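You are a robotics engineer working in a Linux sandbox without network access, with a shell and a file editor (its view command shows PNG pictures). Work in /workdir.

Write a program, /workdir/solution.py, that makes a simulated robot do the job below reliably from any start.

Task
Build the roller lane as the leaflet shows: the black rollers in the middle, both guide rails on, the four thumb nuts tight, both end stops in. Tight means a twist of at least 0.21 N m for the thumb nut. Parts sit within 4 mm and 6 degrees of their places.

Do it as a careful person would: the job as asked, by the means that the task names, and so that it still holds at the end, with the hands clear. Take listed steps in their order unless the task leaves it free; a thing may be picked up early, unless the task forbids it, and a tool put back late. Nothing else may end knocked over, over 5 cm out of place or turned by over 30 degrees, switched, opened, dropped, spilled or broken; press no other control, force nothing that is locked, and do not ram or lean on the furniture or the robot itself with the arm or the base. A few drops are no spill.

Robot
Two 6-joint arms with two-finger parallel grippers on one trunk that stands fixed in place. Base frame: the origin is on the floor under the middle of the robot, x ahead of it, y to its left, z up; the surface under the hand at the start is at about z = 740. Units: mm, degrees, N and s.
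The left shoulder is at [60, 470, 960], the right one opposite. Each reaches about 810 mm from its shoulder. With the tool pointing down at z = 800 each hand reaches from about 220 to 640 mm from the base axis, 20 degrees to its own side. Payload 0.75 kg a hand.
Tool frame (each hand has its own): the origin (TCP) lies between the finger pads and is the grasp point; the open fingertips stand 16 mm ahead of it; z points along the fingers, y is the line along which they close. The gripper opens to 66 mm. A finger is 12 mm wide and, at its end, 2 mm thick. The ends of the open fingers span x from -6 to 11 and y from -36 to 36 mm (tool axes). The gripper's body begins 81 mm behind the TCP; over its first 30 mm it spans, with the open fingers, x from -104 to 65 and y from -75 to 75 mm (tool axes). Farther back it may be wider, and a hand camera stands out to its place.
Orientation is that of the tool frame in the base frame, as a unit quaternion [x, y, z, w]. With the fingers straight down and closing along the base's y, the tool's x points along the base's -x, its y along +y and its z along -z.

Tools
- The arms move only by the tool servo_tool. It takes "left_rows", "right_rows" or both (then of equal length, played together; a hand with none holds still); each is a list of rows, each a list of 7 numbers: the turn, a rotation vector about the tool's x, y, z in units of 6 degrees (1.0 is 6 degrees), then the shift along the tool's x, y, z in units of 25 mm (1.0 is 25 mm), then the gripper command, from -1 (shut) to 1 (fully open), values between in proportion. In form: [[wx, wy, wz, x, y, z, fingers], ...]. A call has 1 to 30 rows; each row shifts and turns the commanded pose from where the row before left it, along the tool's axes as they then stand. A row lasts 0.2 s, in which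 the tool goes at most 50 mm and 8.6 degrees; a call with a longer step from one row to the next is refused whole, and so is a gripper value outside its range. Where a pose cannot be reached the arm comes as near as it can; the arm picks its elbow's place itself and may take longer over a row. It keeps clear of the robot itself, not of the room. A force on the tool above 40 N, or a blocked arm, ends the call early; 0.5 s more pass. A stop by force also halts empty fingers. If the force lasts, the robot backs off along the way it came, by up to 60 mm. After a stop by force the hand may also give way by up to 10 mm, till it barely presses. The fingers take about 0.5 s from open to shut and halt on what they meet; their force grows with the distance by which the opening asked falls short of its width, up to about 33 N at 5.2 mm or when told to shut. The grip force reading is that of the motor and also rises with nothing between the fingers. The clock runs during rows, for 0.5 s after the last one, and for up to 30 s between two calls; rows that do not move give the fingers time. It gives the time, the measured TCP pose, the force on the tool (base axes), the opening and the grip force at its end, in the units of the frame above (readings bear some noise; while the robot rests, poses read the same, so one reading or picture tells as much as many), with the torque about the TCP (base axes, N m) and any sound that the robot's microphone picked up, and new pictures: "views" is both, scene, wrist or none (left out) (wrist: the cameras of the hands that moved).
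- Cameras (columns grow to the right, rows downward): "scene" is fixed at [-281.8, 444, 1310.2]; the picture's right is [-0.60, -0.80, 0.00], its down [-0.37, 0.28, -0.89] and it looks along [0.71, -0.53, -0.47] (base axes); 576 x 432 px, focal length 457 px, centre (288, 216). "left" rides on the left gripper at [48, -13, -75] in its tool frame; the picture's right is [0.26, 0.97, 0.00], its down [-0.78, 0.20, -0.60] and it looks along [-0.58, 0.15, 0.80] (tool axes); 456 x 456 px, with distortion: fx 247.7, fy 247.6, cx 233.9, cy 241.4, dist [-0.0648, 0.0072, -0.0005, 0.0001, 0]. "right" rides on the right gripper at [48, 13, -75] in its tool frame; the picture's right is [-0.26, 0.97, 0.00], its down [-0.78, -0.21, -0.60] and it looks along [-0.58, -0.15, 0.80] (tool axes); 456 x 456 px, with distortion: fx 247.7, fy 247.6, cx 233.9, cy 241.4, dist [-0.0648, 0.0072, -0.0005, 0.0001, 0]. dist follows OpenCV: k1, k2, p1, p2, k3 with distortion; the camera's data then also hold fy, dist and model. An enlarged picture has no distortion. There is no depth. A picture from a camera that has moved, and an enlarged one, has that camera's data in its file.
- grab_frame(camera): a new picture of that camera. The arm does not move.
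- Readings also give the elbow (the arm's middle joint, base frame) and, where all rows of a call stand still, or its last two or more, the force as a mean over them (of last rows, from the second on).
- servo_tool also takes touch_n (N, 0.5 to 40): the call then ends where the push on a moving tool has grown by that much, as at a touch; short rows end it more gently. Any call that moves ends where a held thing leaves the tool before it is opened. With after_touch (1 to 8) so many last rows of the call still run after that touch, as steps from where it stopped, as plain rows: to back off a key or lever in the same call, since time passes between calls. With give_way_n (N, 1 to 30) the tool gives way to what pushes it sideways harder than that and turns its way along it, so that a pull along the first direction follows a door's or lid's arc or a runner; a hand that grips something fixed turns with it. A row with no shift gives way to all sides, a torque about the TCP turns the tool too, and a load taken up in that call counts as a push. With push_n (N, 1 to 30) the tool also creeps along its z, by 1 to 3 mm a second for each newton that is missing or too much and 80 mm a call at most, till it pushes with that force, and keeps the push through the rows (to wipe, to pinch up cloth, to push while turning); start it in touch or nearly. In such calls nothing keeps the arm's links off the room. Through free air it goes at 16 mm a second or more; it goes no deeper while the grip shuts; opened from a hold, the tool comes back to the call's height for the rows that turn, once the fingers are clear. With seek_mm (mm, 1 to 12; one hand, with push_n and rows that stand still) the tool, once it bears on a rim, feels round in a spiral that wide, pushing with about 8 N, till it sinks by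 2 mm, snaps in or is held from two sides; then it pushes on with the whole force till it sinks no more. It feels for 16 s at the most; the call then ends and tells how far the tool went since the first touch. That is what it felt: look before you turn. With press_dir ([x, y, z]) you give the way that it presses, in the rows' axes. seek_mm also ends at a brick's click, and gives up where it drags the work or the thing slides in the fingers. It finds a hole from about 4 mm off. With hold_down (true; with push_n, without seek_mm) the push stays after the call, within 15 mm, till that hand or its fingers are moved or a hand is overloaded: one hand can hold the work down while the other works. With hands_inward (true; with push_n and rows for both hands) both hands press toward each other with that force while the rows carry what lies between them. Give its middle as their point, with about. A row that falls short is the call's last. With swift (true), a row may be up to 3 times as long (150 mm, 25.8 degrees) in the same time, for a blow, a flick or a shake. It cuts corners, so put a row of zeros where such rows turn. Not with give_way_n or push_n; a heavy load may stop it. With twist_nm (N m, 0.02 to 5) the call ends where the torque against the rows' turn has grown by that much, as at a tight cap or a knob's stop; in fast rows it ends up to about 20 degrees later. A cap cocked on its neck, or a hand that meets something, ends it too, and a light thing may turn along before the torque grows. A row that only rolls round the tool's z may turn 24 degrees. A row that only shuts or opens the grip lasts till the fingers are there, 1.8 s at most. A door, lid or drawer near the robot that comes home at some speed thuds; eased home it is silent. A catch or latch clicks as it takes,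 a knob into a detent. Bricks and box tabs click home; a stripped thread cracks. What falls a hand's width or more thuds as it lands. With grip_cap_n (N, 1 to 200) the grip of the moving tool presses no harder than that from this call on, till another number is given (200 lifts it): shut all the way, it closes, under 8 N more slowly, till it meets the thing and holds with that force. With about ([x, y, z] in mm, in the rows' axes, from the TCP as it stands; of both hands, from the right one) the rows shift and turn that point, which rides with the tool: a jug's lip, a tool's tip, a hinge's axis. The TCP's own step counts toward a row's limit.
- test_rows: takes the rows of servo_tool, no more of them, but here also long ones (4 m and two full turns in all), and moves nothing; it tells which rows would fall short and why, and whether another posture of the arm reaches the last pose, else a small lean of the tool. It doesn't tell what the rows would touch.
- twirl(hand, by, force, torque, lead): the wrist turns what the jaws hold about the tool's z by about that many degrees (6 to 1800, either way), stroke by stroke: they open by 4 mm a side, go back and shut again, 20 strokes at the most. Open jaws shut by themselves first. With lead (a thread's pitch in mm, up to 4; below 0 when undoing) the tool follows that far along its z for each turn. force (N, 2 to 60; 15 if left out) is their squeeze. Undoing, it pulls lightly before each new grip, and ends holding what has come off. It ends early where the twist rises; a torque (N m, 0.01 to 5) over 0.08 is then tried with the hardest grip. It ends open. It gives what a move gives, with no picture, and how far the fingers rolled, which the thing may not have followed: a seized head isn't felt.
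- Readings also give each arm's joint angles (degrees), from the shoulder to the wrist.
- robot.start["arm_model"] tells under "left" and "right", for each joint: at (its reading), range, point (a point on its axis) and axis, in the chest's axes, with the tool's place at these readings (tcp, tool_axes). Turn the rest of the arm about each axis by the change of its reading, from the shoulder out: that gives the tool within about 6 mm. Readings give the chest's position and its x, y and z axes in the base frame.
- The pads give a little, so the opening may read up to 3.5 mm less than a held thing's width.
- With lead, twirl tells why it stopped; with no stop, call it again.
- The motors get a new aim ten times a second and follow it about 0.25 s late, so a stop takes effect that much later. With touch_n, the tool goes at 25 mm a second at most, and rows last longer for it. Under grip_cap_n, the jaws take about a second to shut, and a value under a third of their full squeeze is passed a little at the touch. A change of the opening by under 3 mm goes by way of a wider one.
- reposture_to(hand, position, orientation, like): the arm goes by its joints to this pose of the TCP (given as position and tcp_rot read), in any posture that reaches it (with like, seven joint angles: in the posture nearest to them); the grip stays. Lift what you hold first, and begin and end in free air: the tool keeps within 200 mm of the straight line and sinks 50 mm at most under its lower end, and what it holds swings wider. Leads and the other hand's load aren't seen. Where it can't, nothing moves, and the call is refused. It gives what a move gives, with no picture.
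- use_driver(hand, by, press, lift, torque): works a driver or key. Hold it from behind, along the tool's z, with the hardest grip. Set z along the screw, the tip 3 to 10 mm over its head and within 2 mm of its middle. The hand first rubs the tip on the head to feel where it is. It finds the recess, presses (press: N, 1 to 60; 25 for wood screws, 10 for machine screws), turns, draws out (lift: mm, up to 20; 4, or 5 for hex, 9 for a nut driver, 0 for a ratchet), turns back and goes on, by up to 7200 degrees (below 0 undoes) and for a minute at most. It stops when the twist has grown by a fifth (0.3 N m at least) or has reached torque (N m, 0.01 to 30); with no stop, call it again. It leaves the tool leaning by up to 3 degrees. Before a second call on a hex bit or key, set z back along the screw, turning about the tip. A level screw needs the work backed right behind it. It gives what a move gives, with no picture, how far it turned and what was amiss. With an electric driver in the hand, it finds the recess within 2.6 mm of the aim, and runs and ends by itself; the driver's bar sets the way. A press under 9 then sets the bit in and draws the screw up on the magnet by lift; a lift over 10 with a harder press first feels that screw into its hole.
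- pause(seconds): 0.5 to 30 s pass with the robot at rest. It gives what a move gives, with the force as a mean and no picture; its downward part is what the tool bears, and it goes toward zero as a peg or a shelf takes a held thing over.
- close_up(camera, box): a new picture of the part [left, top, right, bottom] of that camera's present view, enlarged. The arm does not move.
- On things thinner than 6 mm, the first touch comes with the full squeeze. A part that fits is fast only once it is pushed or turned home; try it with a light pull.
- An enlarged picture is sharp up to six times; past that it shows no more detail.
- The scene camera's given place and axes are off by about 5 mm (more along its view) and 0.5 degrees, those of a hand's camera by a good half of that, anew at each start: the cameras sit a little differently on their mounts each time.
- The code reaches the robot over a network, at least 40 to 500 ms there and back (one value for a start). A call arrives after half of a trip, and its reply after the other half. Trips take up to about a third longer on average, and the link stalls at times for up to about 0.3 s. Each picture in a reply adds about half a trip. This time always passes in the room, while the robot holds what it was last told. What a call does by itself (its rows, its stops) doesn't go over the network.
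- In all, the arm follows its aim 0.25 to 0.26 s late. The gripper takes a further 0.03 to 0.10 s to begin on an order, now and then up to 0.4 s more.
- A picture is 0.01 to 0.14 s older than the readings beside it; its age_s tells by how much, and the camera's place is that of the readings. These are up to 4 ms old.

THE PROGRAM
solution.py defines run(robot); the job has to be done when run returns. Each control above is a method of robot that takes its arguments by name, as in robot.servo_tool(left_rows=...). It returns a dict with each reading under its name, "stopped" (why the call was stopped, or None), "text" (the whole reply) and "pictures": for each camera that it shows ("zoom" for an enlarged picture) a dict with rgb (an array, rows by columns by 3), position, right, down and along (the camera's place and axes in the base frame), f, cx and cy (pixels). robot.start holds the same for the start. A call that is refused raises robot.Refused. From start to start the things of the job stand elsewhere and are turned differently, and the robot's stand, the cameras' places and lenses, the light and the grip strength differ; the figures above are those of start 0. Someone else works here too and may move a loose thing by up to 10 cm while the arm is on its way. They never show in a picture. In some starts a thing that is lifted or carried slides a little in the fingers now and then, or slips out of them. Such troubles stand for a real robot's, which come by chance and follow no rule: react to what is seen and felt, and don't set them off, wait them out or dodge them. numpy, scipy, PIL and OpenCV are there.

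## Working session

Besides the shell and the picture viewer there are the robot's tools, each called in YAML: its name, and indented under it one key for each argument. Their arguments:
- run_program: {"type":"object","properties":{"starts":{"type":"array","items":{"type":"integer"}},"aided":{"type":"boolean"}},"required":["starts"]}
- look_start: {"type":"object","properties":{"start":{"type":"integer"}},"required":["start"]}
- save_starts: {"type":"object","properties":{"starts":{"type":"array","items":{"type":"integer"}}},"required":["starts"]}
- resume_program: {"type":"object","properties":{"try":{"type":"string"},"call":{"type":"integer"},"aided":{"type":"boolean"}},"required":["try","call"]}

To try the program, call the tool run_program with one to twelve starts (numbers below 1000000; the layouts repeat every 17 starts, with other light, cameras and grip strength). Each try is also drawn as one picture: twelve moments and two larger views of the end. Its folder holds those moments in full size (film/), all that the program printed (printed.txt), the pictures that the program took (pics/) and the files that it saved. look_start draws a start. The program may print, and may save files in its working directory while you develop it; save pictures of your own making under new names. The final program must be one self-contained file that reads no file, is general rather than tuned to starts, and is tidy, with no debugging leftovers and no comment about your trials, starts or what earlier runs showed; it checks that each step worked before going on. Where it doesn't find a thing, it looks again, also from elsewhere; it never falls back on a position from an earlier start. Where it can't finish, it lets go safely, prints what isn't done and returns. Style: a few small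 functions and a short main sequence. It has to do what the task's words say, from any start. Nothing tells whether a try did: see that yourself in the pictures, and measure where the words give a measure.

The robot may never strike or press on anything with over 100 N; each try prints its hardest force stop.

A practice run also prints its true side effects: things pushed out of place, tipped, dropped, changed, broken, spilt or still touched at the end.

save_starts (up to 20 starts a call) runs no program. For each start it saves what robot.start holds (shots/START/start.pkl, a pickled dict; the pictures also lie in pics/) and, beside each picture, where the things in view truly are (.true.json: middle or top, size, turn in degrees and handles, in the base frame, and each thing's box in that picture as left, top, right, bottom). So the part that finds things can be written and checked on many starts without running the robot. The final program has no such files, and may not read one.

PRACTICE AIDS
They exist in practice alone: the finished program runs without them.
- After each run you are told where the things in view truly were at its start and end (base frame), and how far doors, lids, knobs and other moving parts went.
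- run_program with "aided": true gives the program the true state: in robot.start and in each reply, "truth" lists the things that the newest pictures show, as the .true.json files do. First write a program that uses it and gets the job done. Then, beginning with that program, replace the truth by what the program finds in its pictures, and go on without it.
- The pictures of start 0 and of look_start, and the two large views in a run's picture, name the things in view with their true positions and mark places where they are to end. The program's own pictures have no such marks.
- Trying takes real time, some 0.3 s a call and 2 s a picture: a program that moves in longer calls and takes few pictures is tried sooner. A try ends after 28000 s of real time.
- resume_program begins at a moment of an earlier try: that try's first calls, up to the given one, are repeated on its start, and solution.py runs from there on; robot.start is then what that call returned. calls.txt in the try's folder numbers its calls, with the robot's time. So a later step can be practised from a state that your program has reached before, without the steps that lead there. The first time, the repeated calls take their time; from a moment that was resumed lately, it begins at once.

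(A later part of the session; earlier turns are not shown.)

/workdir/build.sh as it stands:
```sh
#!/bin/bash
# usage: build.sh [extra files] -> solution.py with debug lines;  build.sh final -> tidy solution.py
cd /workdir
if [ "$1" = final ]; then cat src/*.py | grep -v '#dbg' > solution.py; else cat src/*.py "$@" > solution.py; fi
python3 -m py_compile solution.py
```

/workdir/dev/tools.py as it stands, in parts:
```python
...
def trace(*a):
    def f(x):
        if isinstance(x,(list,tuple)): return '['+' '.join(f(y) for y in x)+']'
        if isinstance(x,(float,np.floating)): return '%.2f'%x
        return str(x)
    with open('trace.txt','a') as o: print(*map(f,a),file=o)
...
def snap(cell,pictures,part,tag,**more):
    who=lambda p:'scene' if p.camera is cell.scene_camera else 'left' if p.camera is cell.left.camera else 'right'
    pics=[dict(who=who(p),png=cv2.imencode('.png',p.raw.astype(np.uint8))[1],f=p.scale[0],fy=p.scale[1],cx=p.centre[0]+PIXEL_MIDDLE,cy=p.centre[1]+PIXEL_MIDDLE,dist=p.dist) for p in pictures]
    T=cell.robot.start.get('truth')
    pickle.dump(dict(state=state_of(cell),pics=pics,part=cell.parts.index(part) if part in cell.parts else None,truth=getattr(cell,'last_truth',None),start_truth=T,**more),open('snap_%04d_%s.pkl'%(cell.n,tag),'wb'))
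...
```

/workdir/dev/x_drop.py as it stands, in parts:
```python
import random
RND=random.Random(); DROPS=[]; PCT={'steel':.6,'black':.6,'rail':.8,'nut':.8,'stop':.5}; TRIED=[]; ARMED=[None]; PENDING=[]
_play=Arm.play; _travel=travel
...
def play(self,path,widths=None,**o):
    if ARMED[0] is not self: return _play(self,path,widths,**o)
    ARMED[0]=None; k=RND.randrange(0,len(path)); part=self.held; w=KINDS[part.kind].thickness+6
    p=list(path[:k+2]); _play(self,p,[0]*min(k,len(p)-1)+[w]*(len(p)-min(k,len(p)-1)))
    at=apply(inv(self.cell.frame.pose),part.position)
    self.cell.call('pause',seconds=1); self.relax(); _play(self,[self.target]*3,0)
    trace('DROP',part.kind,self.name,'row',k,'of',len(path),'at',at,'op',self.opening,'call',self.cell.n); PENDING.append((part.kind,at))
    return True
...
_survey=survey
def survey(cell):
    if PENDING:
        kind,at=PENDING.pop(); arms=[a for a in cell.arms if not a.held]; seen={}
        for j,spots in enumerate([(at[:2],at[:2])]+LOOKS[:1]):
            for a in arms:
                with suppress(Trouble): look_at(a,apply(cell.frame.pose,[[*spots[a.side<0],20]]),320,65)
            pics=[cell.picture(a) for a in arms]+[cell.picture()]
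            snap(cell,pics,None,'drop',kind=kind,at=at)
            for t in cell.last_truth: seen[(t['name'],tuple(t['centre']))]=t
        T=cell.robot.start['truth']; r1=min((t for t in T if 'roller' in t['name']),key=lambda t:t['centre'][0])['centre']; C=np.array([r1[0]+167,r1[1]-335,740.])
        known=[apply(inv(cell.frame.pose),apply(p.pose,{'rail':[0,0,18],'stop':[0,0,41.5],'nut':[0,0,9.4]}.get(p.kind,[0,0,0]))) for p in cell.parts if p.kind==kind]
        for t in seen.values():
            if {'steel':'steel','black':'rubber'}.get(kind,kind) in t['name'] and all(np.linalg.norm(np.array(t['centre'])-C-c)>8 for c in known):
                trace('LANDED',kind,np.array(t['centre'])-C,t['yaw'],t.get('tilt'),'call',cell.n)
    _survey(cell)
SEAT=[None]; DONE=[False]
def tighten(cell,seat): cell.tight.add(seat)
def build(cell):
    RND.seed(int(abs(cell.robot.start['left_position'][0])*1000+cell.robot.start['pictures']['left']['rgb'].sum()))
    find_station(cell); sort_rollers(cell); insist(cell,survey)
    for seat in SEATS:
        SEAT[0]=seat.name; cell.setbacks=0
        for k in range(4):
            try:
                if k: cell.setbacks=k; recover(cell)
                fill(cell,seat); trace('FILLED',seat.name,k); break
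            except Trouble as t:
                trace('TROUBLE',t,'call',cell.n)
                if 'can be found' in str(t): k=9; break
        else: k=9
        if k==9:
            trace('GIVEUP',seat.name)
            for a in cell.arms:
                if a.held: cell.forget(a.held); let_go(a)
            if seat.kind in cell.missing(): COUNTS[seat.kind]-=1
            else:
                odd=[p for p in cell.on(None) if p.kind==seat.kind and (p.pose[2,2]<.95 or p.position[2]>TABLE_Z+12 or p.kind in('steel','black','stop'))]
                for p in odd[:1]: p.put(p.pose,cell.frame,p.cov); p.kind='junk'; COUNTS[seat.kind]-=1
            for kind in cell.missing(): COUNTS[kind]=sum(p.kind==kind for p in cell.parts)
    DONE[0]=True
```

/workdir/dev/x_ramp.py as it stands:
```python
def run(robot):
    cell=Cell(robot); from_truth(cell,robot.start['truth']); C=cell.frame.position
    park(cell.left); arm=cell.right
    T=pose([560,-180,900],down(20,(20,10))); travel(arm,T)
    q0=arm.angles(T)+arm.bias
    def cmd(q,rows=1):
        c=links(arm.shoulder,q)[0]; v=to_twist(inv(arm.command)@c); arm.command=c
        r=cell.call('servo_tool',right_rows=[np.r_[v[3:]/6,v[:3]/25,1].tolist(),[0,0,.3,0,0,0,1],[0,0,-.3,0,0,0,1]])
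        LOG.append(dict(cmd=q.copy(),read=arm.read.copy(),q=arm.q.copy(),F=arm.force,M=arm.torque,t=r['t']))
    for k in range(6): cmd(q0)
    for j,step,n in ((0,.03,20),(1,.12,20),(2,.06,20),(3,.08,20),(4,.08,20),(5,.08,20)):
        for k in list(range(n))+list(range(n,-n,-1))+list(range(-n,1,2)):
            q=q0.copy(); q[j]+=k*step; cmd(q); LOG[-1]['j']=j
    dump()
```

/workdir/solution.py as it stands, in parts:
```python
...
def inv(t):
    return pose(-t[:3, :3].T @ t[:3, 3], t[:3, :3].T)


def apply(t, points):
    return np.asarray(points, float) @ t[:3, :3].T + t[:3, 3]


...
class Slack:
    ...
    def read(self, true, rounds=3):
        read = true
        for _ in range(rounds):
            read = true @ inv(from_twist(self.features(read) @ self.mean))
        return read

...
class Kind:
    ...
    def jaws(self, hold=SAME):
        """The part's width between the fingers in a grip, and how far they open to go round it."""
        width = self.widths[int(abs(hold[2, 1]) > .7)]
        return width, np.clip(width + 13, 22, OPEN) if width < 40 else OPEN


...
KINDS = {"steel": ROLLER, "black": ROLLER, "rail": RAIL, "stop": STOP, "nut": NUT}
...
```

```bash
cd /workdir && cat src/i_carry.py src/j_nut.py src/k_main.py dev/tools.py
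```

```text
# ---------------------------------------------------------------- taking and placing

def holds(arm):
    """Whether the fingers stand as far apart as the part that they should hold is wide."""
    return abs(arm.opening - KINDS[arm.held.kind].jaws(inv(arm.held.local))[0]) < 4.5 and arm.opening > 1.5


def looseness(hold):
    """Which of a part's shifts and turns a grip leaves to friction: 1 for these, 0 for the others."""
    closing = np.abs(hold[:3, 1]).round()
    return np.r_[1 - closing, closing]


def seen_in_hand(arm, part):
    """Looks, with this arm's camera first, how a part sits in the fingers that hold it."""
    doubt = np.where(looseness(inv(part.local)), [3, 3, 3, 4, 4, 4], [.5, .5, .5, 1.5, 1, 1])
    return locate(arm.cell, close_looks(arm, part), part, doubt)


def slide(arm, goal, width=None, step=6.0):
    """Moves a tool along a straight line near things."""
    if arm.play(arm.line(goal, step), width):
        raise Trouble(f"the {arm.name} hand was stopped")


def let_go(arm):
    """Opens the fingers a little and draws them off."""
    arm.held = None
    arm.relax()
    arm.set_fingers(min(arm.opening + 12, OPEN))
    arm.play(arm.line(shifted(arm.pose, 35 * way_out(arm.pose)), 6))


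def sight(arm, part):
    """Looks from close by whether a part, and what lies round it, still are where they were."""
    cell, believed, count = arm.cell, part.pose, len(arm.cell.parts)
    if part is arm.other.held:
        there = seen_in_hand(arm, part)
    else:
        near = [p for p in cell.on(None) if p is not part
                and np.linalg.norm(np.vstack(corners_of((p.solids, p.pose))) - part.position, axis=1).min() < 130]
        edges = confirm(cell, [cell.picture(arm)], [part], near)
        if part.kind == "rail" and part in cell.parts and gap(believed, part.pose)[0] > 3:
            cell.forget(part)
        show(edges, "pick")  #dbg
        trace("sight", part.kind, to_twist(inv(believed) @ part.pose), agreement(edges, part), error_of(cell, part))  #dbg
        there = len(cell.parts) == count
    if not there:
        raise Trouble("things are not where they were")


def take(move):
    """Grips a part, from the table or from the other hand, and lifts it."""
    arm, part, kind = move.arm, move.part, KINDS[move.part.kind]
    tool = lambda up: shifted(part.pose @ move.first @ move.hold, up * way_out(part.pose @ move.first @ move.hold))
    if arm.other.held is not part:
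        park(arm.other)
    arm.width = OPEN
    travel(arm, next((tool(up) for up in (65, 50) if arm.strain(tool(up)) < np.inf), tool(35)))
    sight(arm, part)
    slide(arm, tool(28), kind.jaws(move.hold)[1], 8)
    arm.settle(tool(28), 1.5)
    sight(arm, part)
    slide(arm, tool(4), step=5)
    arm.correct(arm.goal, [PAD])
    slide(arm, tool(0))
    arm.settle(tool(0))
    if np.linalg.norm(arm.miss(tool(0), [PAD])) > 4:
        raise Trouble(f"the fingers do not get down to the {part.kind}")
    arm.set_fingers(0)
    trace("gripped", part.kind, to_twist(inv(tool(0)) @ arm.pose), arm.opening)  #dbg
    up, giving = shifted(tool(0), 35 * Z), arm.other.held is part
    slid = to_twist(move.hold @ inv(arm.pose) @ part.pose @ move.first) * looseness(move.hold)
    before, (part.local, part.parent, arm.held) = (part.local, part.parent), (inv(move.hold) @ from_twist(slid), arm.tool, part)
    if not holds(arm):
        part.local, part.parent = before
        let_go(arm)
        if not giving:
            arm.cell.forget(part)
        raise Trouble(f"the fingers missed the {part.kind}")
    if giving:
        let_go(arm.other)
        park(arm.other)
    else:
        slide(arm, up, step=5)


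def wiggle(arm, points, radius):
    """Joint steps that take the points round a small circle, and swing a long part to and fro."""
    arms = apply(arm.pose, points)
    across = cross(Z, arms - arms.mean(0)) / max(np.ptp(arms, axis=0).max() / 2, 1)
    return [arm.steps(points, radius * (np.cos(a) * X + np.sin(a) * Y + np.sin(1.5 * a) * across), shoulder_cost=30)
            for a in np.arange(16) * np.pi / 4]


def lower(arm, seat, where, press=8.0):
    """Lowers the held part straight into a seat, feeling round where it rests on the rim. Tells whether it went in."""
    part = arm.held
    goal, points = where @ inv(part.local), apply(part.local, KINDS[part.kind].points)
    height = lambda: -arm.miss(goal, points)[:, 2].mean()
    level = (apply(arm.goal, points) - apply(goal, points))[:, 2].mean()
    lag, waits, stalls = 0.0, 0, 0
    while height() > seat.depth + (stalls > 0) * (11 if seat in RAIL_SEATS else 2.5):
        before, off = height(), np.linalg.norm(arm.miss(goal, points)[:, :2], axis=1).max()
        free = before > seat.rim - 2.5
        arm.correct(shifted(goal, before * Z), points, .6 if free else .45, 0 if free else .8, shoulder_cost=15)
        if before > seat.rim + 2:
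            lag = min(before - level, 20)
        if seat.rim + 1 < before < seat.rim + 6 and off > (.8 if seat.kind in ("nut", "rail") else 1.4) and waits < 5:
            waits += 1
        else:
            level = max(level - np.clip((before - seat.rim - 4) / 2, 2.5, 6), before - lag - press)
        q = arm.angles(shifted(goal, level * Z))
        path = [q + step for step in wiggle(arm, points, .7 + .3 * stalls)] if stalls else []
        if stalls > 7 or arm.play(path + [q]) or not holds(arm) or off > 12:
            return False
        pressing = before - lag - level > press - .5
        stalls = stalls + 1 if pressing and before - height() < .7 else 0
        trace("   down %.1f h %.1f lag %.1f stalls %d" % (level, height(), lag, stalls), arm.miss(goal, points)[:, :2].ravel())  #dbg
    return True


def misfit(part, where, seat):
    """How far a part is from sitting in a seat: sideways and in height (mm), and in tilt (degrees)."""
    points = KINDS[part.kind].points
    miss = min((apply(part.pose, points) - apply(where @ t, points) for _, t in FLIPS), key=np.linalg.norm)
    if KINDS[part.kind] is ROLLER:
        return np.abs(miss @ where[:3, 1]).max(), miss[:, 2].max() - seat.depth, 0
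    tilt = np.degrees(np.arccos(np.clip(part.pose[2, 2], -1, 1)))
    return np.linalg.norm(miss[:, :2], axis=1).max(), miss[:, 2].max() - seat.depth, tilt


def sits(part, where, seat):
    sideways, high, tilt = misfit(part, where, seat)
    return sideways < 4.5 and high < 2 and tilt < 5.5


def claim(cell):
    """Counts as built the parts that sit in their seats, and takes them to be exactly there but for their play."""
    for seat in SEATS:
        home, kind = cell.frame.pose @ seat.local, KINDS[seat.kind]
        for part in cell.on(None) + cell.on(cell.frame):
            if cell.built.get(seat, part) is part and part.kind == seat.kind and sits(part, home, seat):
                exact = min((home @ t for _, t in kind.turns), key=lambda t: gap(t, part.pose)[1])
                part.put(exact @ from_twist(to_twist(inv(exact) @ part.pose) * kind.play), cell.frame, part.cov)
                cell.built[seat] = part


def place(move):
    """Sets the held part in its seat, lets go and looks whether it sits there."""
    arm, part, seat, cell = move.arm, move.part, move.seat, move.arm.cell
    home = cell.frame.pose @ seat.local
    where = home @ move.last
    hover = lambda: shifted(where, seat.hover * Z) @ inv(part.local)
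    park(arm.other)
    travel(arm, hover())
    if seat.hover == 0:
        return
    look_at(arm.other, apply(shifted(where, seat.rim * Z), KINDS[part.kind].points) - 6 * X)
    if not seen_in_hand(arm, part):
        raise Trouble(f"the {part.kind} is not seen in the fingers")
    trace("in hand", error_of(cell, part))  #dbg
    if arm.strain(hover()) + arm.strain(where @ inv(part.local)) == np.inf:
        return
    slide(arm, hover())
    if not lower(arm, seat, where):
        raise Trouble(f"the {part.kind} does not go in")
    part.put(shifted(home, (seat.depth - 1) * Z) @ min((t for _, t in KINDS[part.kind].turns), key=lambda t: gap(t, move.last)[1]), None, part.cov)
    let_go(arm)
    for _ in range(3):
        if not locate(cell, close_looks(arm, part), part, (1.5, 1.5, 3, 4, 2, .7)):
            cell.forget(part)
            raise Trouble(f"the {part.kind} did not stay where it was put")
        trace("PLACED", seat.name, misfit(part, home, seat), error_of(cell, part))  #dbg
        if seat.name == "table" or sits(part, home, seat):
            return claim(cell)
        cell.call("pause", seconds=10)
    raise Trouble(f"the {part.kind} does not sit right")


def carry_out(move):
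    trace("MOVE", move.arm.name, move.part.kind, move.part.position, "->", move.seat.name, move.seat.local[:3, 3], "cost", move.cost, "grip", move.hold[0, 3], np.degrees(np.arcsin(move.hold[0, 2])), "tilt", np.degrees(np.arccos(move.last[2, 2])), "call", move.arm.cell.n)  #dbg
    if move.arm.held is not move.part:
        take(move)
    place(move)


def put_aside(cell, part):
    """Brings a part to the handiest free place."""
    best = Move()
    for spare in spare_seats(cell, part):
        best = min(best, cheapest(cell, [part], spare, best.cost))
    best = best if best.arm else regrip(cell, part)
    if best.arm is None:
        raise Trouble(f"there is no place to leave the {part.kind}")
    carry_out(best)


# ---------------------------------------------------------------- turning a nut

TIGHT, (NUT_WIDTH, NUT_OPENING) = .21, NUT.jaws()


class Wrench:
    """A hand that turns a nut on its stud, stroke by stroke, by orbiting round it."""

    def __init__(self, arm, home, hold):
        self.arm, self.home, self.hold = arm, home, hold
        self.first, self.length = self.widest_arc()

    def pose(self, height, angle):
        return shifted(self.home, height * Z) @ pose(rotation=turn(Z, angle)) @ self.hold

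    def widest_arc(self, step=5):
        """The first angle and the length of the best stroke."""
        arm, costs = self.arm, []
        nuts = [p for p in arm.cell.parts if gap(p.pose, self.home)[0] < 20]
        obstacles = arm.cell.obstacles(arm, nuts, with_other=False)
        for angle in range(0, 360, step):
            low, high = self.pose(0, angle), self.pose(14, angle)
            cost = max(arm.strain(low), arm.strain(high))
            costs.append(cost if cost < 1.2 and arm.clearance(low, obstacles, NUT_OPENING) > 1 else np.inf)
        for count in range(130 // step, 3, -1):
            sums = sum(np.roll(costs, k) for k in range(count + 1))
            if sums.min() < np.inf:
                return step * int(sums.argmin()), step * count
        return 0, 0

    def stroke(self, height, length, width=0.0, halting=False):
        """Grips the nut, turns it clockwise, lets go and swings back. Returns the twists at its halts and at its end."""
        arm, first, wide = self.arm, self.first - (self.length - length) / 2, NUT_OPENING
        angles = np.linspace(first, first - length, int(length / 7.5) + 2)
        path = [arm.angles(self.pose(max(height - PITCH * (first - a) / 360, 0), a)) for a in angles]
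        start, again = self.pose(max(height, 0), first), self.pose(max(height - PITCH * length / 360, 0), first)
        if np.linalg.norm(arm.miss(start, [PAD])) > 2.2 or gap(arm.goal, start)[1] > 3:
            slide(arm, start, wide)
            arm.settle(start, 2.2, tries=4)
        twists = []
        for leg in [path[:1] * 3 + path[1:2]] + [[q] for q in path[2:]] if halting else [path[:1] * 3 + path[1:]]:
            if arm.play(leg, width) or abs(arm.opening - max(width, NUT_WIDTH)) > 4.5:
                raise Trouble("the fingers lost the nut")
            twists.append(arm.torque[2])
        gripped, twist = arm.opening, max(twists)  #dbg
        if halting: trace("   halts", width, twists)  #dbg
        trace("   stroke h %.1f len %d op %.1f twist %.2f lag %.1f" % (height, length, gripped, twist, to_twist(self.pose(height, first - length) @ inv(arm.pose))[5]), arm.miss(self.pose(max(height, 0), first - length), [PAD])[0])  #dbg
        if arm.play(path[-1:] * 3 + path[-2:0:-1] + [arm.angles(again)], wide):
            raise Trouble("the fingers caught on the nut")
        arm.correct(again, [PAD], .5, shoulder_cost=2.5)
        return twists

    def run_down(self, height):
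        """Turns the nut down from a height, at last in short strokes. Tells whether it then resists as a tight one does."""
        short, twist, firm = min(44, self.length), 0, 0
        while height > 3 or (height > -.3 and twist < 1.2 * TIGHT):
            length = self.length if height > .7 else short
            twist = self.stroke(height, length)[0]
            height -= PITCH * length / 360
        friction = np.mean(self.stroke(height, short, NUT_OPENING, halting=True))
        for _ in range(8):
            firm = firm + 1 if max(self.stroke(height, short, halting=True)) - friction > TIGHT else 0
            if firm == 2:
                return True
        return False

    def inspect(self, nut):
        """Looks, from just above it, how high the nut is over its seat."""
        arm, above = self.arm, self.pose(nut.position[2] - self.home[2, 3] + 22, self.first - self.length / 2)
        if gap(arm.goal, above)[0] < 40:
            slide(arm, shifted(arm.goal, (above[2, 3] - arm.goal[2, 3]) * Z))
        else:
            travel(arm, above)
        if not locate(arm.cell, close_looks(arm, nut, helped=False), nut, (.5, .5, 3, .5, .5, .1)):
            arm.cell.forget(nut)
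            raise Trouble("the nut is not seen on its stud")
        height = nut.position[2] - self.home[2, 3]
        trace("HEIGHT", height, error_of(arm.cell, nut))  #dbg
        nut.put(shifted(self.home, max(height, 0) * Z), nut.parent, nut.cov)
        return height


def tighten(cell, seat):
    """Runs a nut down its stud till it sits on the rail and resists with the twist that is asked for."""
    nut, home = cell.built[seat], cell.frame.pose @ seat.local
    options = [(Wrench(arm, home, hold), cost) for arm in cell.arms for cost, hold in NUT.grips]
    wrench = max(options, key=lambda o: o[0].length * (1 - cell.whim() / 2) - 15 * o[1])[0]
    if not wrench.length:
        raise Trouble(f"no hand can turn the {seat.name}")
    trace("WRENCH", wrench.arm.name, wrench.first, wrench.length, np.degrees(np.arcsin(wrench.hold[0, 2])), "call", cell.n)  #dbg
    park(wrench.arm.other)
    wrench.arm.width = NUT_OPENING
    height = wrench.inspect(nut)
    travel(wrench.arm, wrench.pose(height + 22, wrench.first))
    wrench.arm.settle(wrench.pose(height + 22, wrench.first), 1.5)
    resists = wrench.run_down(height)
    nut.put(home, nut.parent, nut.cov)
    if wrench.inspect(nut) > 2.2 or not resists:
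        raise Trouble(f"the {seat.name} is not tight yet")
    cell.tight.add(seat)


# ---------------------------------------------------------------- the job

def recover(cell):
    """Draws the hands away from the work, and finds again what was lost."""
    for arm in cell.arms:
        if arm.held and not holds(arm):
            cell.forget(arm.held)
            arm.held = None
        if arm.clearance(arm.pose, cell.obstacles(arm), load=arm.held) < 12:
            if arm.held:
                arm.play(arm.line(shifted(arm.pose, 40 * Z), 5))
            else:
                let_go(arm)
    if cell.missing():
        survey(cell)
        claim(cell)


def insist(cell, step, *arguments):
    """Does a step, recovering and trying again for as long as that gets the job on."""
    cell.setbacks, most = 0, cell.progress
    while True:
        try:
            if cell.setbacks:
                recover(cell)
            return step(cell, *arguments)
        except Trouble as trouble:
            trace("TROUBLE", trouble, "call", cell.n)  #dbg
            cell.setbacks, most = 1 + cell.setbacks * (cell.progress <= most), max(most, cell.progress)
            if cell.setbacks > 7:
                raise


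def empty_hands(cell, but=None):
    """Puts down what the hands hold, but for one kind of part."""
    for arm in cell.arms:
        if arm.held and arm.held.kind != but:
            put_aside(cell, arm.held)


def in_the_way(cell, seat):
    """The loose parts that lie in a seat or, for a roller's seat, anywhere in the frame."""
    inside = [box((-60, 60), (-165, 165), (0, 30), "table")] * (seat in ROLLER_SEATS)
    room = Hull(corners_of((SHAPES[seat.kind], cell.frame.pose @ seat.local), (inside, cell.frame.pose)))
    return [p for p in cell.on(None) if Hull(corners_of((p.solids, p.pose))).distances(room, p.pose[:3, :3]).min() < 0]


def fill(cell, seat):
    """Brings a part into a seat, in as many moves as that takes."""
    for _ in range(8):
        if seat in cell.built:
            return
        blocking = in_the_way(cell, seat)
        empty_hands(cell, but=None if blocking else seat.kind)
        fitting = [p for p in blocking if p.kind == seat.kind][:1]
        if len(blocking) > len(fitting):
            put_aside(cell, next(p for p in blocking if p not in fitting))
        else:
            carry_out(plan(cell, seat, fitting))
    raise Trouble(f"the {seat.name} does not get to its place")


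def review(cell, seats):
    """Looks from above whether the parts of a step all still sit in their seats."""
    for arm in cell.arms:
        look_at(arm, apply(cell.frame.pose, [[0, arm.side * 120, BAR_TOP]]), 300, 55)
    edges = confirm(cell, [cell.picture(arm) for arm in cell.arms], [cell.built[seat] for seat in seats])
    show(edges, "review")  #dbg
    for seat in seats:
        trace("REVIEW", seat.name, seat in cell.built and [misfit(cell.built[seat], cell.frame.pose @ seat.local, seat), agreement(edges, cell.built[seat])])  #dbg
        if seat in cell.built and not sits(cell.built[seat], cell.frame.pose @ seat.local, seat):
            cell.forget(cell.built[seat])
    claim(cell)
    if any(seat not in cell.built for seat in seats):
        raise Trouble(f"a {seats[0].kind} has left its place")


def complete(cell, seats):
    """Does one step of the leaflet."""
    for seat in seats:
        fill(cell, seat)
        if seat in NUT_SEATS and seat not in cell.tight:
            tighten(cell, seat)
    if seats is not NUT_SEATS:
        review(cell, seats)


def withdraw(cell):
    """Puts down what the hands still hold, and takes them clear."""
    empty_hands(cell)
    for arm in cell.arms:
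        park(arm)


def build(cell):
    find_station(cell)
    sort_rollers(cell)
    insist(cell, survey)
    for seats in (ROLLER_SEATS, RAIL_SEATS, NUT_SEATS, STOP_SEATS):
        insist(cell, complete, seats)


def run(robot):
    cell = Cell(robot)
    for stage in (build, lambda cell: insist(cell, withdraw)):
        try:
            stage(cell)
        except Trouble as trouble:
            print("Stopped:", trouble)
    undone = [seat.name for seat in SEATS if seat not in cell.built or (seat in NUT_SEATS and seat not in cell.tight)]
    print("Not done: " + ", ".join(undone) if undone else "The roller lane is built.")

import pickle, time, os
np.set_printoptions(precision=2, suppress=True, linewidth=170)
LOG=[]
def dump(): pickle.dump(LOG,open('log.pkl','wb'))
def down(yaw=0,lean=(0,0)):
    return Rotation.from_rotvec(np.radians([lean[1],-lean[0],0])).as_matrix()@turn(Z,yaw)@np.diag([-1.,1,-1])
def draw(e,scale=1.0,text=None):
    im=cv2.resize(e.picture.raw.astype(np.uint8),None,fx=scale,fy=scale,interpolation=cv2.INTER_CUBIC)
    err=e.error() if hasattr(e,'found') else np.zeros(len(e.pixels)); q=getattr(e,'quality',np.ones(len(err)))
    for p,r,w in zip(e.pixels,err,q):
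        c=(0,255,0) if w>.3 and abs(r)<1 else (255,160,0) if w>.3 else (255,0,255)
        cv2.circle(im,tuple(np.round(((p+.5)*scale-.5)*8).astype(int)),8,c,-1,cv2.LINE_AA,3)
    if text: cv2.putText(im,text,(3,14),0,.45,(0,255,255),1,cv2.LINE_AA)
    return im
def sheet(ims,name,cols=4):
    h=max(i.shape[0] for i in ims); w=max(i.shape[1] for i in ims)
    W=np.zeros((h*((len(ims)+cols-1)//cols),w*cols,3),np.uint8)
    for j,i in enumerate(ims): W[j//cols*h:j//cols*h+i.shape[0],j%cols*w:j%cols*w+i.shape[1]]=i
    cv2.imwrite(name,W[:,:,::-1])
def campose(c):
    R=np.c_[c['right'],c['down'],c['along']]; u,_,v=np.linalg.svd(R); return pose(c['position'],u@v)

SHEET=[]; NOW=[0]
def show(edges,tag):
    for k,e in enumerate(edges): cv2.imwrite('ov_%04d_%d.jpg'%(NOW[0],k),draw(e,text=tag+' %.2f %d'%agreement([e])+' #%d'%NOW[0])[:,:,::-1],[cv2.IMWRITE_JPEG_QUALITY,88])
def trace(*a):
    def f(x):
        if isinstance(x,(list,tuple)): return '['+' '.join(f(y) for y in x)+']'
        if isinstance(x,(float,np.floating)): return '%.2f'%x
        return str(x)
    with open('trace.txt','a') as o: print(*map(f,a),file=o)
def truth_of(cell,name,near):
    name={'steel':'roller','black':'roller'}.get(name,name)
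    T=[t for t in getattr(cell,'last_truth',[]) if name in t['name']]
    if not T: return None
    t=min(T,key=lambda t:np.linalg.norm(np.array(t['centre'])-near)); return t['centre'],t['yaw'],t.get('tilt')
_call=Cell.call
def call(self,tool,**a):
    r=_call(self,tool,**a); self.n=NOW[0]=getattr(self,'n',0)+1
    if r.get('truth') and r.get('pictures'):
        if getattr(self,'truth_n',-9)!=self.n-1: self.last_truth=[]
        self.last_truth=self.last_truth+r['truth']; self.truth_n=self.n
    self.last=r
    if 'left_position' in r:
        LOG.append(dict(n=self.n,tool=tool,t=r.get('t'),stopped=r.get('stopped'),args={k:v for k,v in a.items() if 'rows' not in k},
            **{x.name:dict(rows=len(a.get(x.name+'_rows',[])),c=joints(x.shoulder,x.command),way=x.way.copy(),q=x.q.copy(),qi=joints(x.shoulder,x.read),target=x.target.copy(),F=x.force.copy(),M=x.torque.copy(),
               held=x.held.kind if x.held else None,op=x.opening,ff=x.grip_force,width=x.width,pose=x.pose.copy(),shoulder=x.shoulder) for x in self.arms}))
    if r.get('stopped'): trace('   STOP',self.n,tool,r['stopped'])
    if 'out of reach' in r.get('text','') or 'fall short' in r.get('text',''): trace('   REACH',self.n,tool,[l[:300] for l in r['text'].split('\n') if 'out of reach' in l or 'fall short' in l])
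    odd=[l[:200] for l in r.get('text','').split('\n') if l and not l.startswith(('t:','left_','right_','chest','left joints','right joints','truth')) and tool in ('servo_tool','pause') and not r.get('stopped')]
    if odd: trace('   TEXT',self.n,odd)
    return r
Cell.call=call
def save_sheets():
    for k,i in enumerate(SHEET): cv2.imwrite(f'ov_{k:03d}.jpg',i[:,:,::-1],[cv2.IMWRITE_JPEG_QUALITY,88])
Cell.n=0
def error_of(cell,part):
    """estimate minus truth of the part's centre, lane offset removed"""
    if not getattr(cell,'last_truth',None): return ''
    c=apply(part.pose,{'rail':[0,0,18],'stop':[0,0,41.5],'nut':[0,0,9.4]}.get(part.kind,[0,0,0]))
    T=cell.robot.start['truth']; R=[t for t in T if 'roller' in t['name']]
    r1=min(R,key=lambda t:t['centre'][0])['centre']; C=np.array([r1[0]+167,r1[1]-335,740.])
    c=apply(inv(cell.frame.pose),c)+C; t=truth_of(cell,part.kind,c)
    return '' if t is None else ['err',c-t[0],'true',np.array(t[0])-C,t[1],t[2]]
def report(cell):
    for p in cell.on(None): trace('   know',p.kind,apply(inv(cell.frame.pose),p.position),to_twist(p.pose)[3:],error_of(cell,p))
_run=run
def run(robot):
    t=time.process_time(); pickle.dump(robot.start,open('start.pkl','wb'))
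    try: _run(robot)
    except Exception:
        import traceback; trace('CRASH',traceback.format_exc()); print('CRASH')
    finally: dump(); trace('END calls',NOW[0],'cpu',time.process_time()-t,'MB',__import__('resource').getrusage(0).ru_maxrss//1024); save_sheets()

def state_of(cell):
    names={id(cell.frame):'frame',id(cell.left.tool):'left',id(cell.right.tool):'right'}
    return dict(frame=cell.frame.local.copy(),scene=(cell.scene_camera.local.copy(),cell.scene_camera.cov),
        arms={a.name:dict(tool=a.tool.local.copy(),cov=a.tool.cov.copy(),camera=a.camera.local.copy(),opening=a.opening,q=a.q.copy(),read=a.read.copy(),mean=a.slack.mean.copy(),scov=a.slack.cov.copy(),held=cell.parts.index(a.held) if a.held in cell.parts else None) for a in cell.arms},
        parts=[(p.kind,p.local.copy(),names.get(id(p.parent)),p.cov) for p in cell.parts],built={s.name:cell.parts.index(p) for s,p in cell.built.items()})
def snap(cell,pictures,part,tag,**more):
    who=lambda p:'scene' if p.camera is cell.scene_camera else 'left' if p.camera is cell.left.camera else 'right'
    pics=[dict(who=who(p),png=cv2.imencode('.png',p.raw.astype(np.uint8))[1],f=p.scale[0],fy=p.scale[1],cx=p.centre[0]+PIXEL_MIDDLE,cy=p.centre[1]+PIXEL_MIDDLE,dist=p.dist) for p in pictures]
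    T=cell.robot.start.get('truth')
    pickle.dump(dict(state=state_of(cell),pics=pics,part=cell.parts.index(part) if part in cell.parts else None,truth=getattr(cell,'last_truth',None),start_truth=T,**more),open('snap_%04d_%s.pkl'%(cell.n,tag),'wb'))
_locate=locate
def locate(cell,pictures,part,doubt,*a,**k):
    snap(cell,pictures,part,'locate',doubt=doubt); return _locate(cell,pictures,part,doubt,*a,**k)
_confirm=confirm
def confirm(cell,pictures,parts,*a,**k):
    snap(cell,pictures,parts[0] if parts else None,'confirm',parts=[cell.parts.index(p) for p in parts]); return _confirm(cell,pictures,parts,*a,**k)
```

```bash
cd /workdir && python3 - <<'E'
s=open('dev/x_drop.py').read()
s=s.replace("w=KINDS[part.kind].thickness+6","w=min(KINDS[part.kind].jaws(inv(part.local))[0]+6,66)")
s=s.replace("PCT={'steel':.6,'black':.6,'rail':.8,'nut':.8,'stop':.5}","PCT={'steel':.3,'black':.3,'rail':.55,'nut':.55,'stop':.55}")
a=s.index("def survey(cell):"); b=s.index("SEAT=[None]")
s=s[:a]+'''SEEN={}
_conf2=confirm
def confirm(cell,pictures,parts,*a,**k):
    if PENDING and PENDING[-1][2]:
        kind,at,_=PENDING[-1]
        snap(cell,pictures,None,'drop',kind=kind,at=at)
        T=cell.robot.start['truth']; r1=min((t for t in T if 'roller' in t['name']),key=lambda t:t['centre'][0])['centre']; C=np.array([r1[0]+167,r1[1]-335,740.])
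        known=[apply(inv(cell.frame.pose),apply(p.pose,{'rail':[0,0,18],'stop':[0,0,41.5],'nut':[0,0,9.4]}.get(p.kind,[0,0,0]))) for p in cell.parts if p.kind==kind]
        for t in {tuple(t['centre']):t for t in cell.last_truth}.values():
            if {'steel':'steel','black':'rubber'}.get(kind,kind) in t['name'] and all(np.linalg.norm(np.array(t['centre'])-C-c)>8 for c in known):
                trace('LANDED',kind,np.array(t['centre'])-C,t['yaw'],t.get('tilt'),'call',cell.n)
        PENDING.clear()
    return _conf2(cell,pictures,parts,*a,**k)
def survey(cell):
    if PENDING: PENDING[-1]=(*PENDING[-1][:2],True)
    _survey(cell)
'''+s[b:]
s=s.replace("PENDING.append((part.kind,at))","PENDING.append((part.kind,at,False))")
s=s.replace("for k in range(4):","for k in range(6):")
open('dev/x_drop.py','w').write(s)
E
./build.sh dev/tools.py dev/x_drop.py && tail -50 solution.py | head -30
```

```text
    if ARMED[0] is not self: return _play(self,path,widths,**o)
    ARMED[0]=None; k=RND.randrange(0,len(path)); part=self.held; w=min(KINDS[part.kind].jaws(inv(part.local))[0]+6,66)
    p=list(path[:k+2]); _play(self,p,[0]*min(k,len(p)-1)+[w]*(len(p)-min(k,len(p)-1)))
    at=apply(inv(self.cell.frame.pose),part.position)
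    self.cell.call('pause',seconds=1); self.relax(); _play(self,[self.target]*3,0)
    trace('DROP',part.kind,self.name,'row',k,'of',len(path),'at',at,'op',self.opening,'call',self.cell.n); PENDING.append((part.kind,at,False))
    return True
Arm.play=play
_survey=survey
SEEN={}
_conf2=confirm
def confirm(cell,pictures,parts,*a,**k):
    if PENDING and PENDING[-1][2]:
        kind,at,_=PENDING[-1]
        snap(cell,pictures,None,'drop',kind=kind,at=at)
        T=cell.robot.start['truth']; r1=min((t for t in T if 'roller' in t['name']),key=lambda t:t['centre'][0])['centre']; C=np.array([r1[0]+167,r1[1]-335,740.])
        known=[apply(inv(cell.frame.pose),apply(p.pose,{'rail':[0,0,18],'stop':[0,0,41.5],'nut':[0,0,9.4]}.get(p.kind,[0,0,0]))) for p in cell.parts if p.kind==kind]
        for t in {tuple(t['centre']):t for t in cell.last_truth}.values():
            if {'steel':'steel','black':'rubber'}.get(kind,kind) in t['name'] and all(np.linalg.norm(np.array(t['centre'])-C-c)>8 for c in known):
                trace('LANDED',kind,np.array(t['centre'])-C,t['yaw'],t.get('tilt'),'call',cell.n)
        PENDING.clear()
    return _conf2(cell,pictures,parts,*a,**k)
def survey(cell):
    if PENDING: PENDING[-1]=(*PENDING[-1][:2],True)
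    _survey(cell)
SEAT=[None]; DONE=[False]
def tighten(cell,seat): cell.tight.add(seat)
def build(cell):
    RND.seed(int(abs(cell.robot.start['left_position'][0])*1000+cell.robot.start['pictures']['left']['rgb'].sum()))
    find_station(cell); sort_rollers(cell); insist(cell,survey)
```

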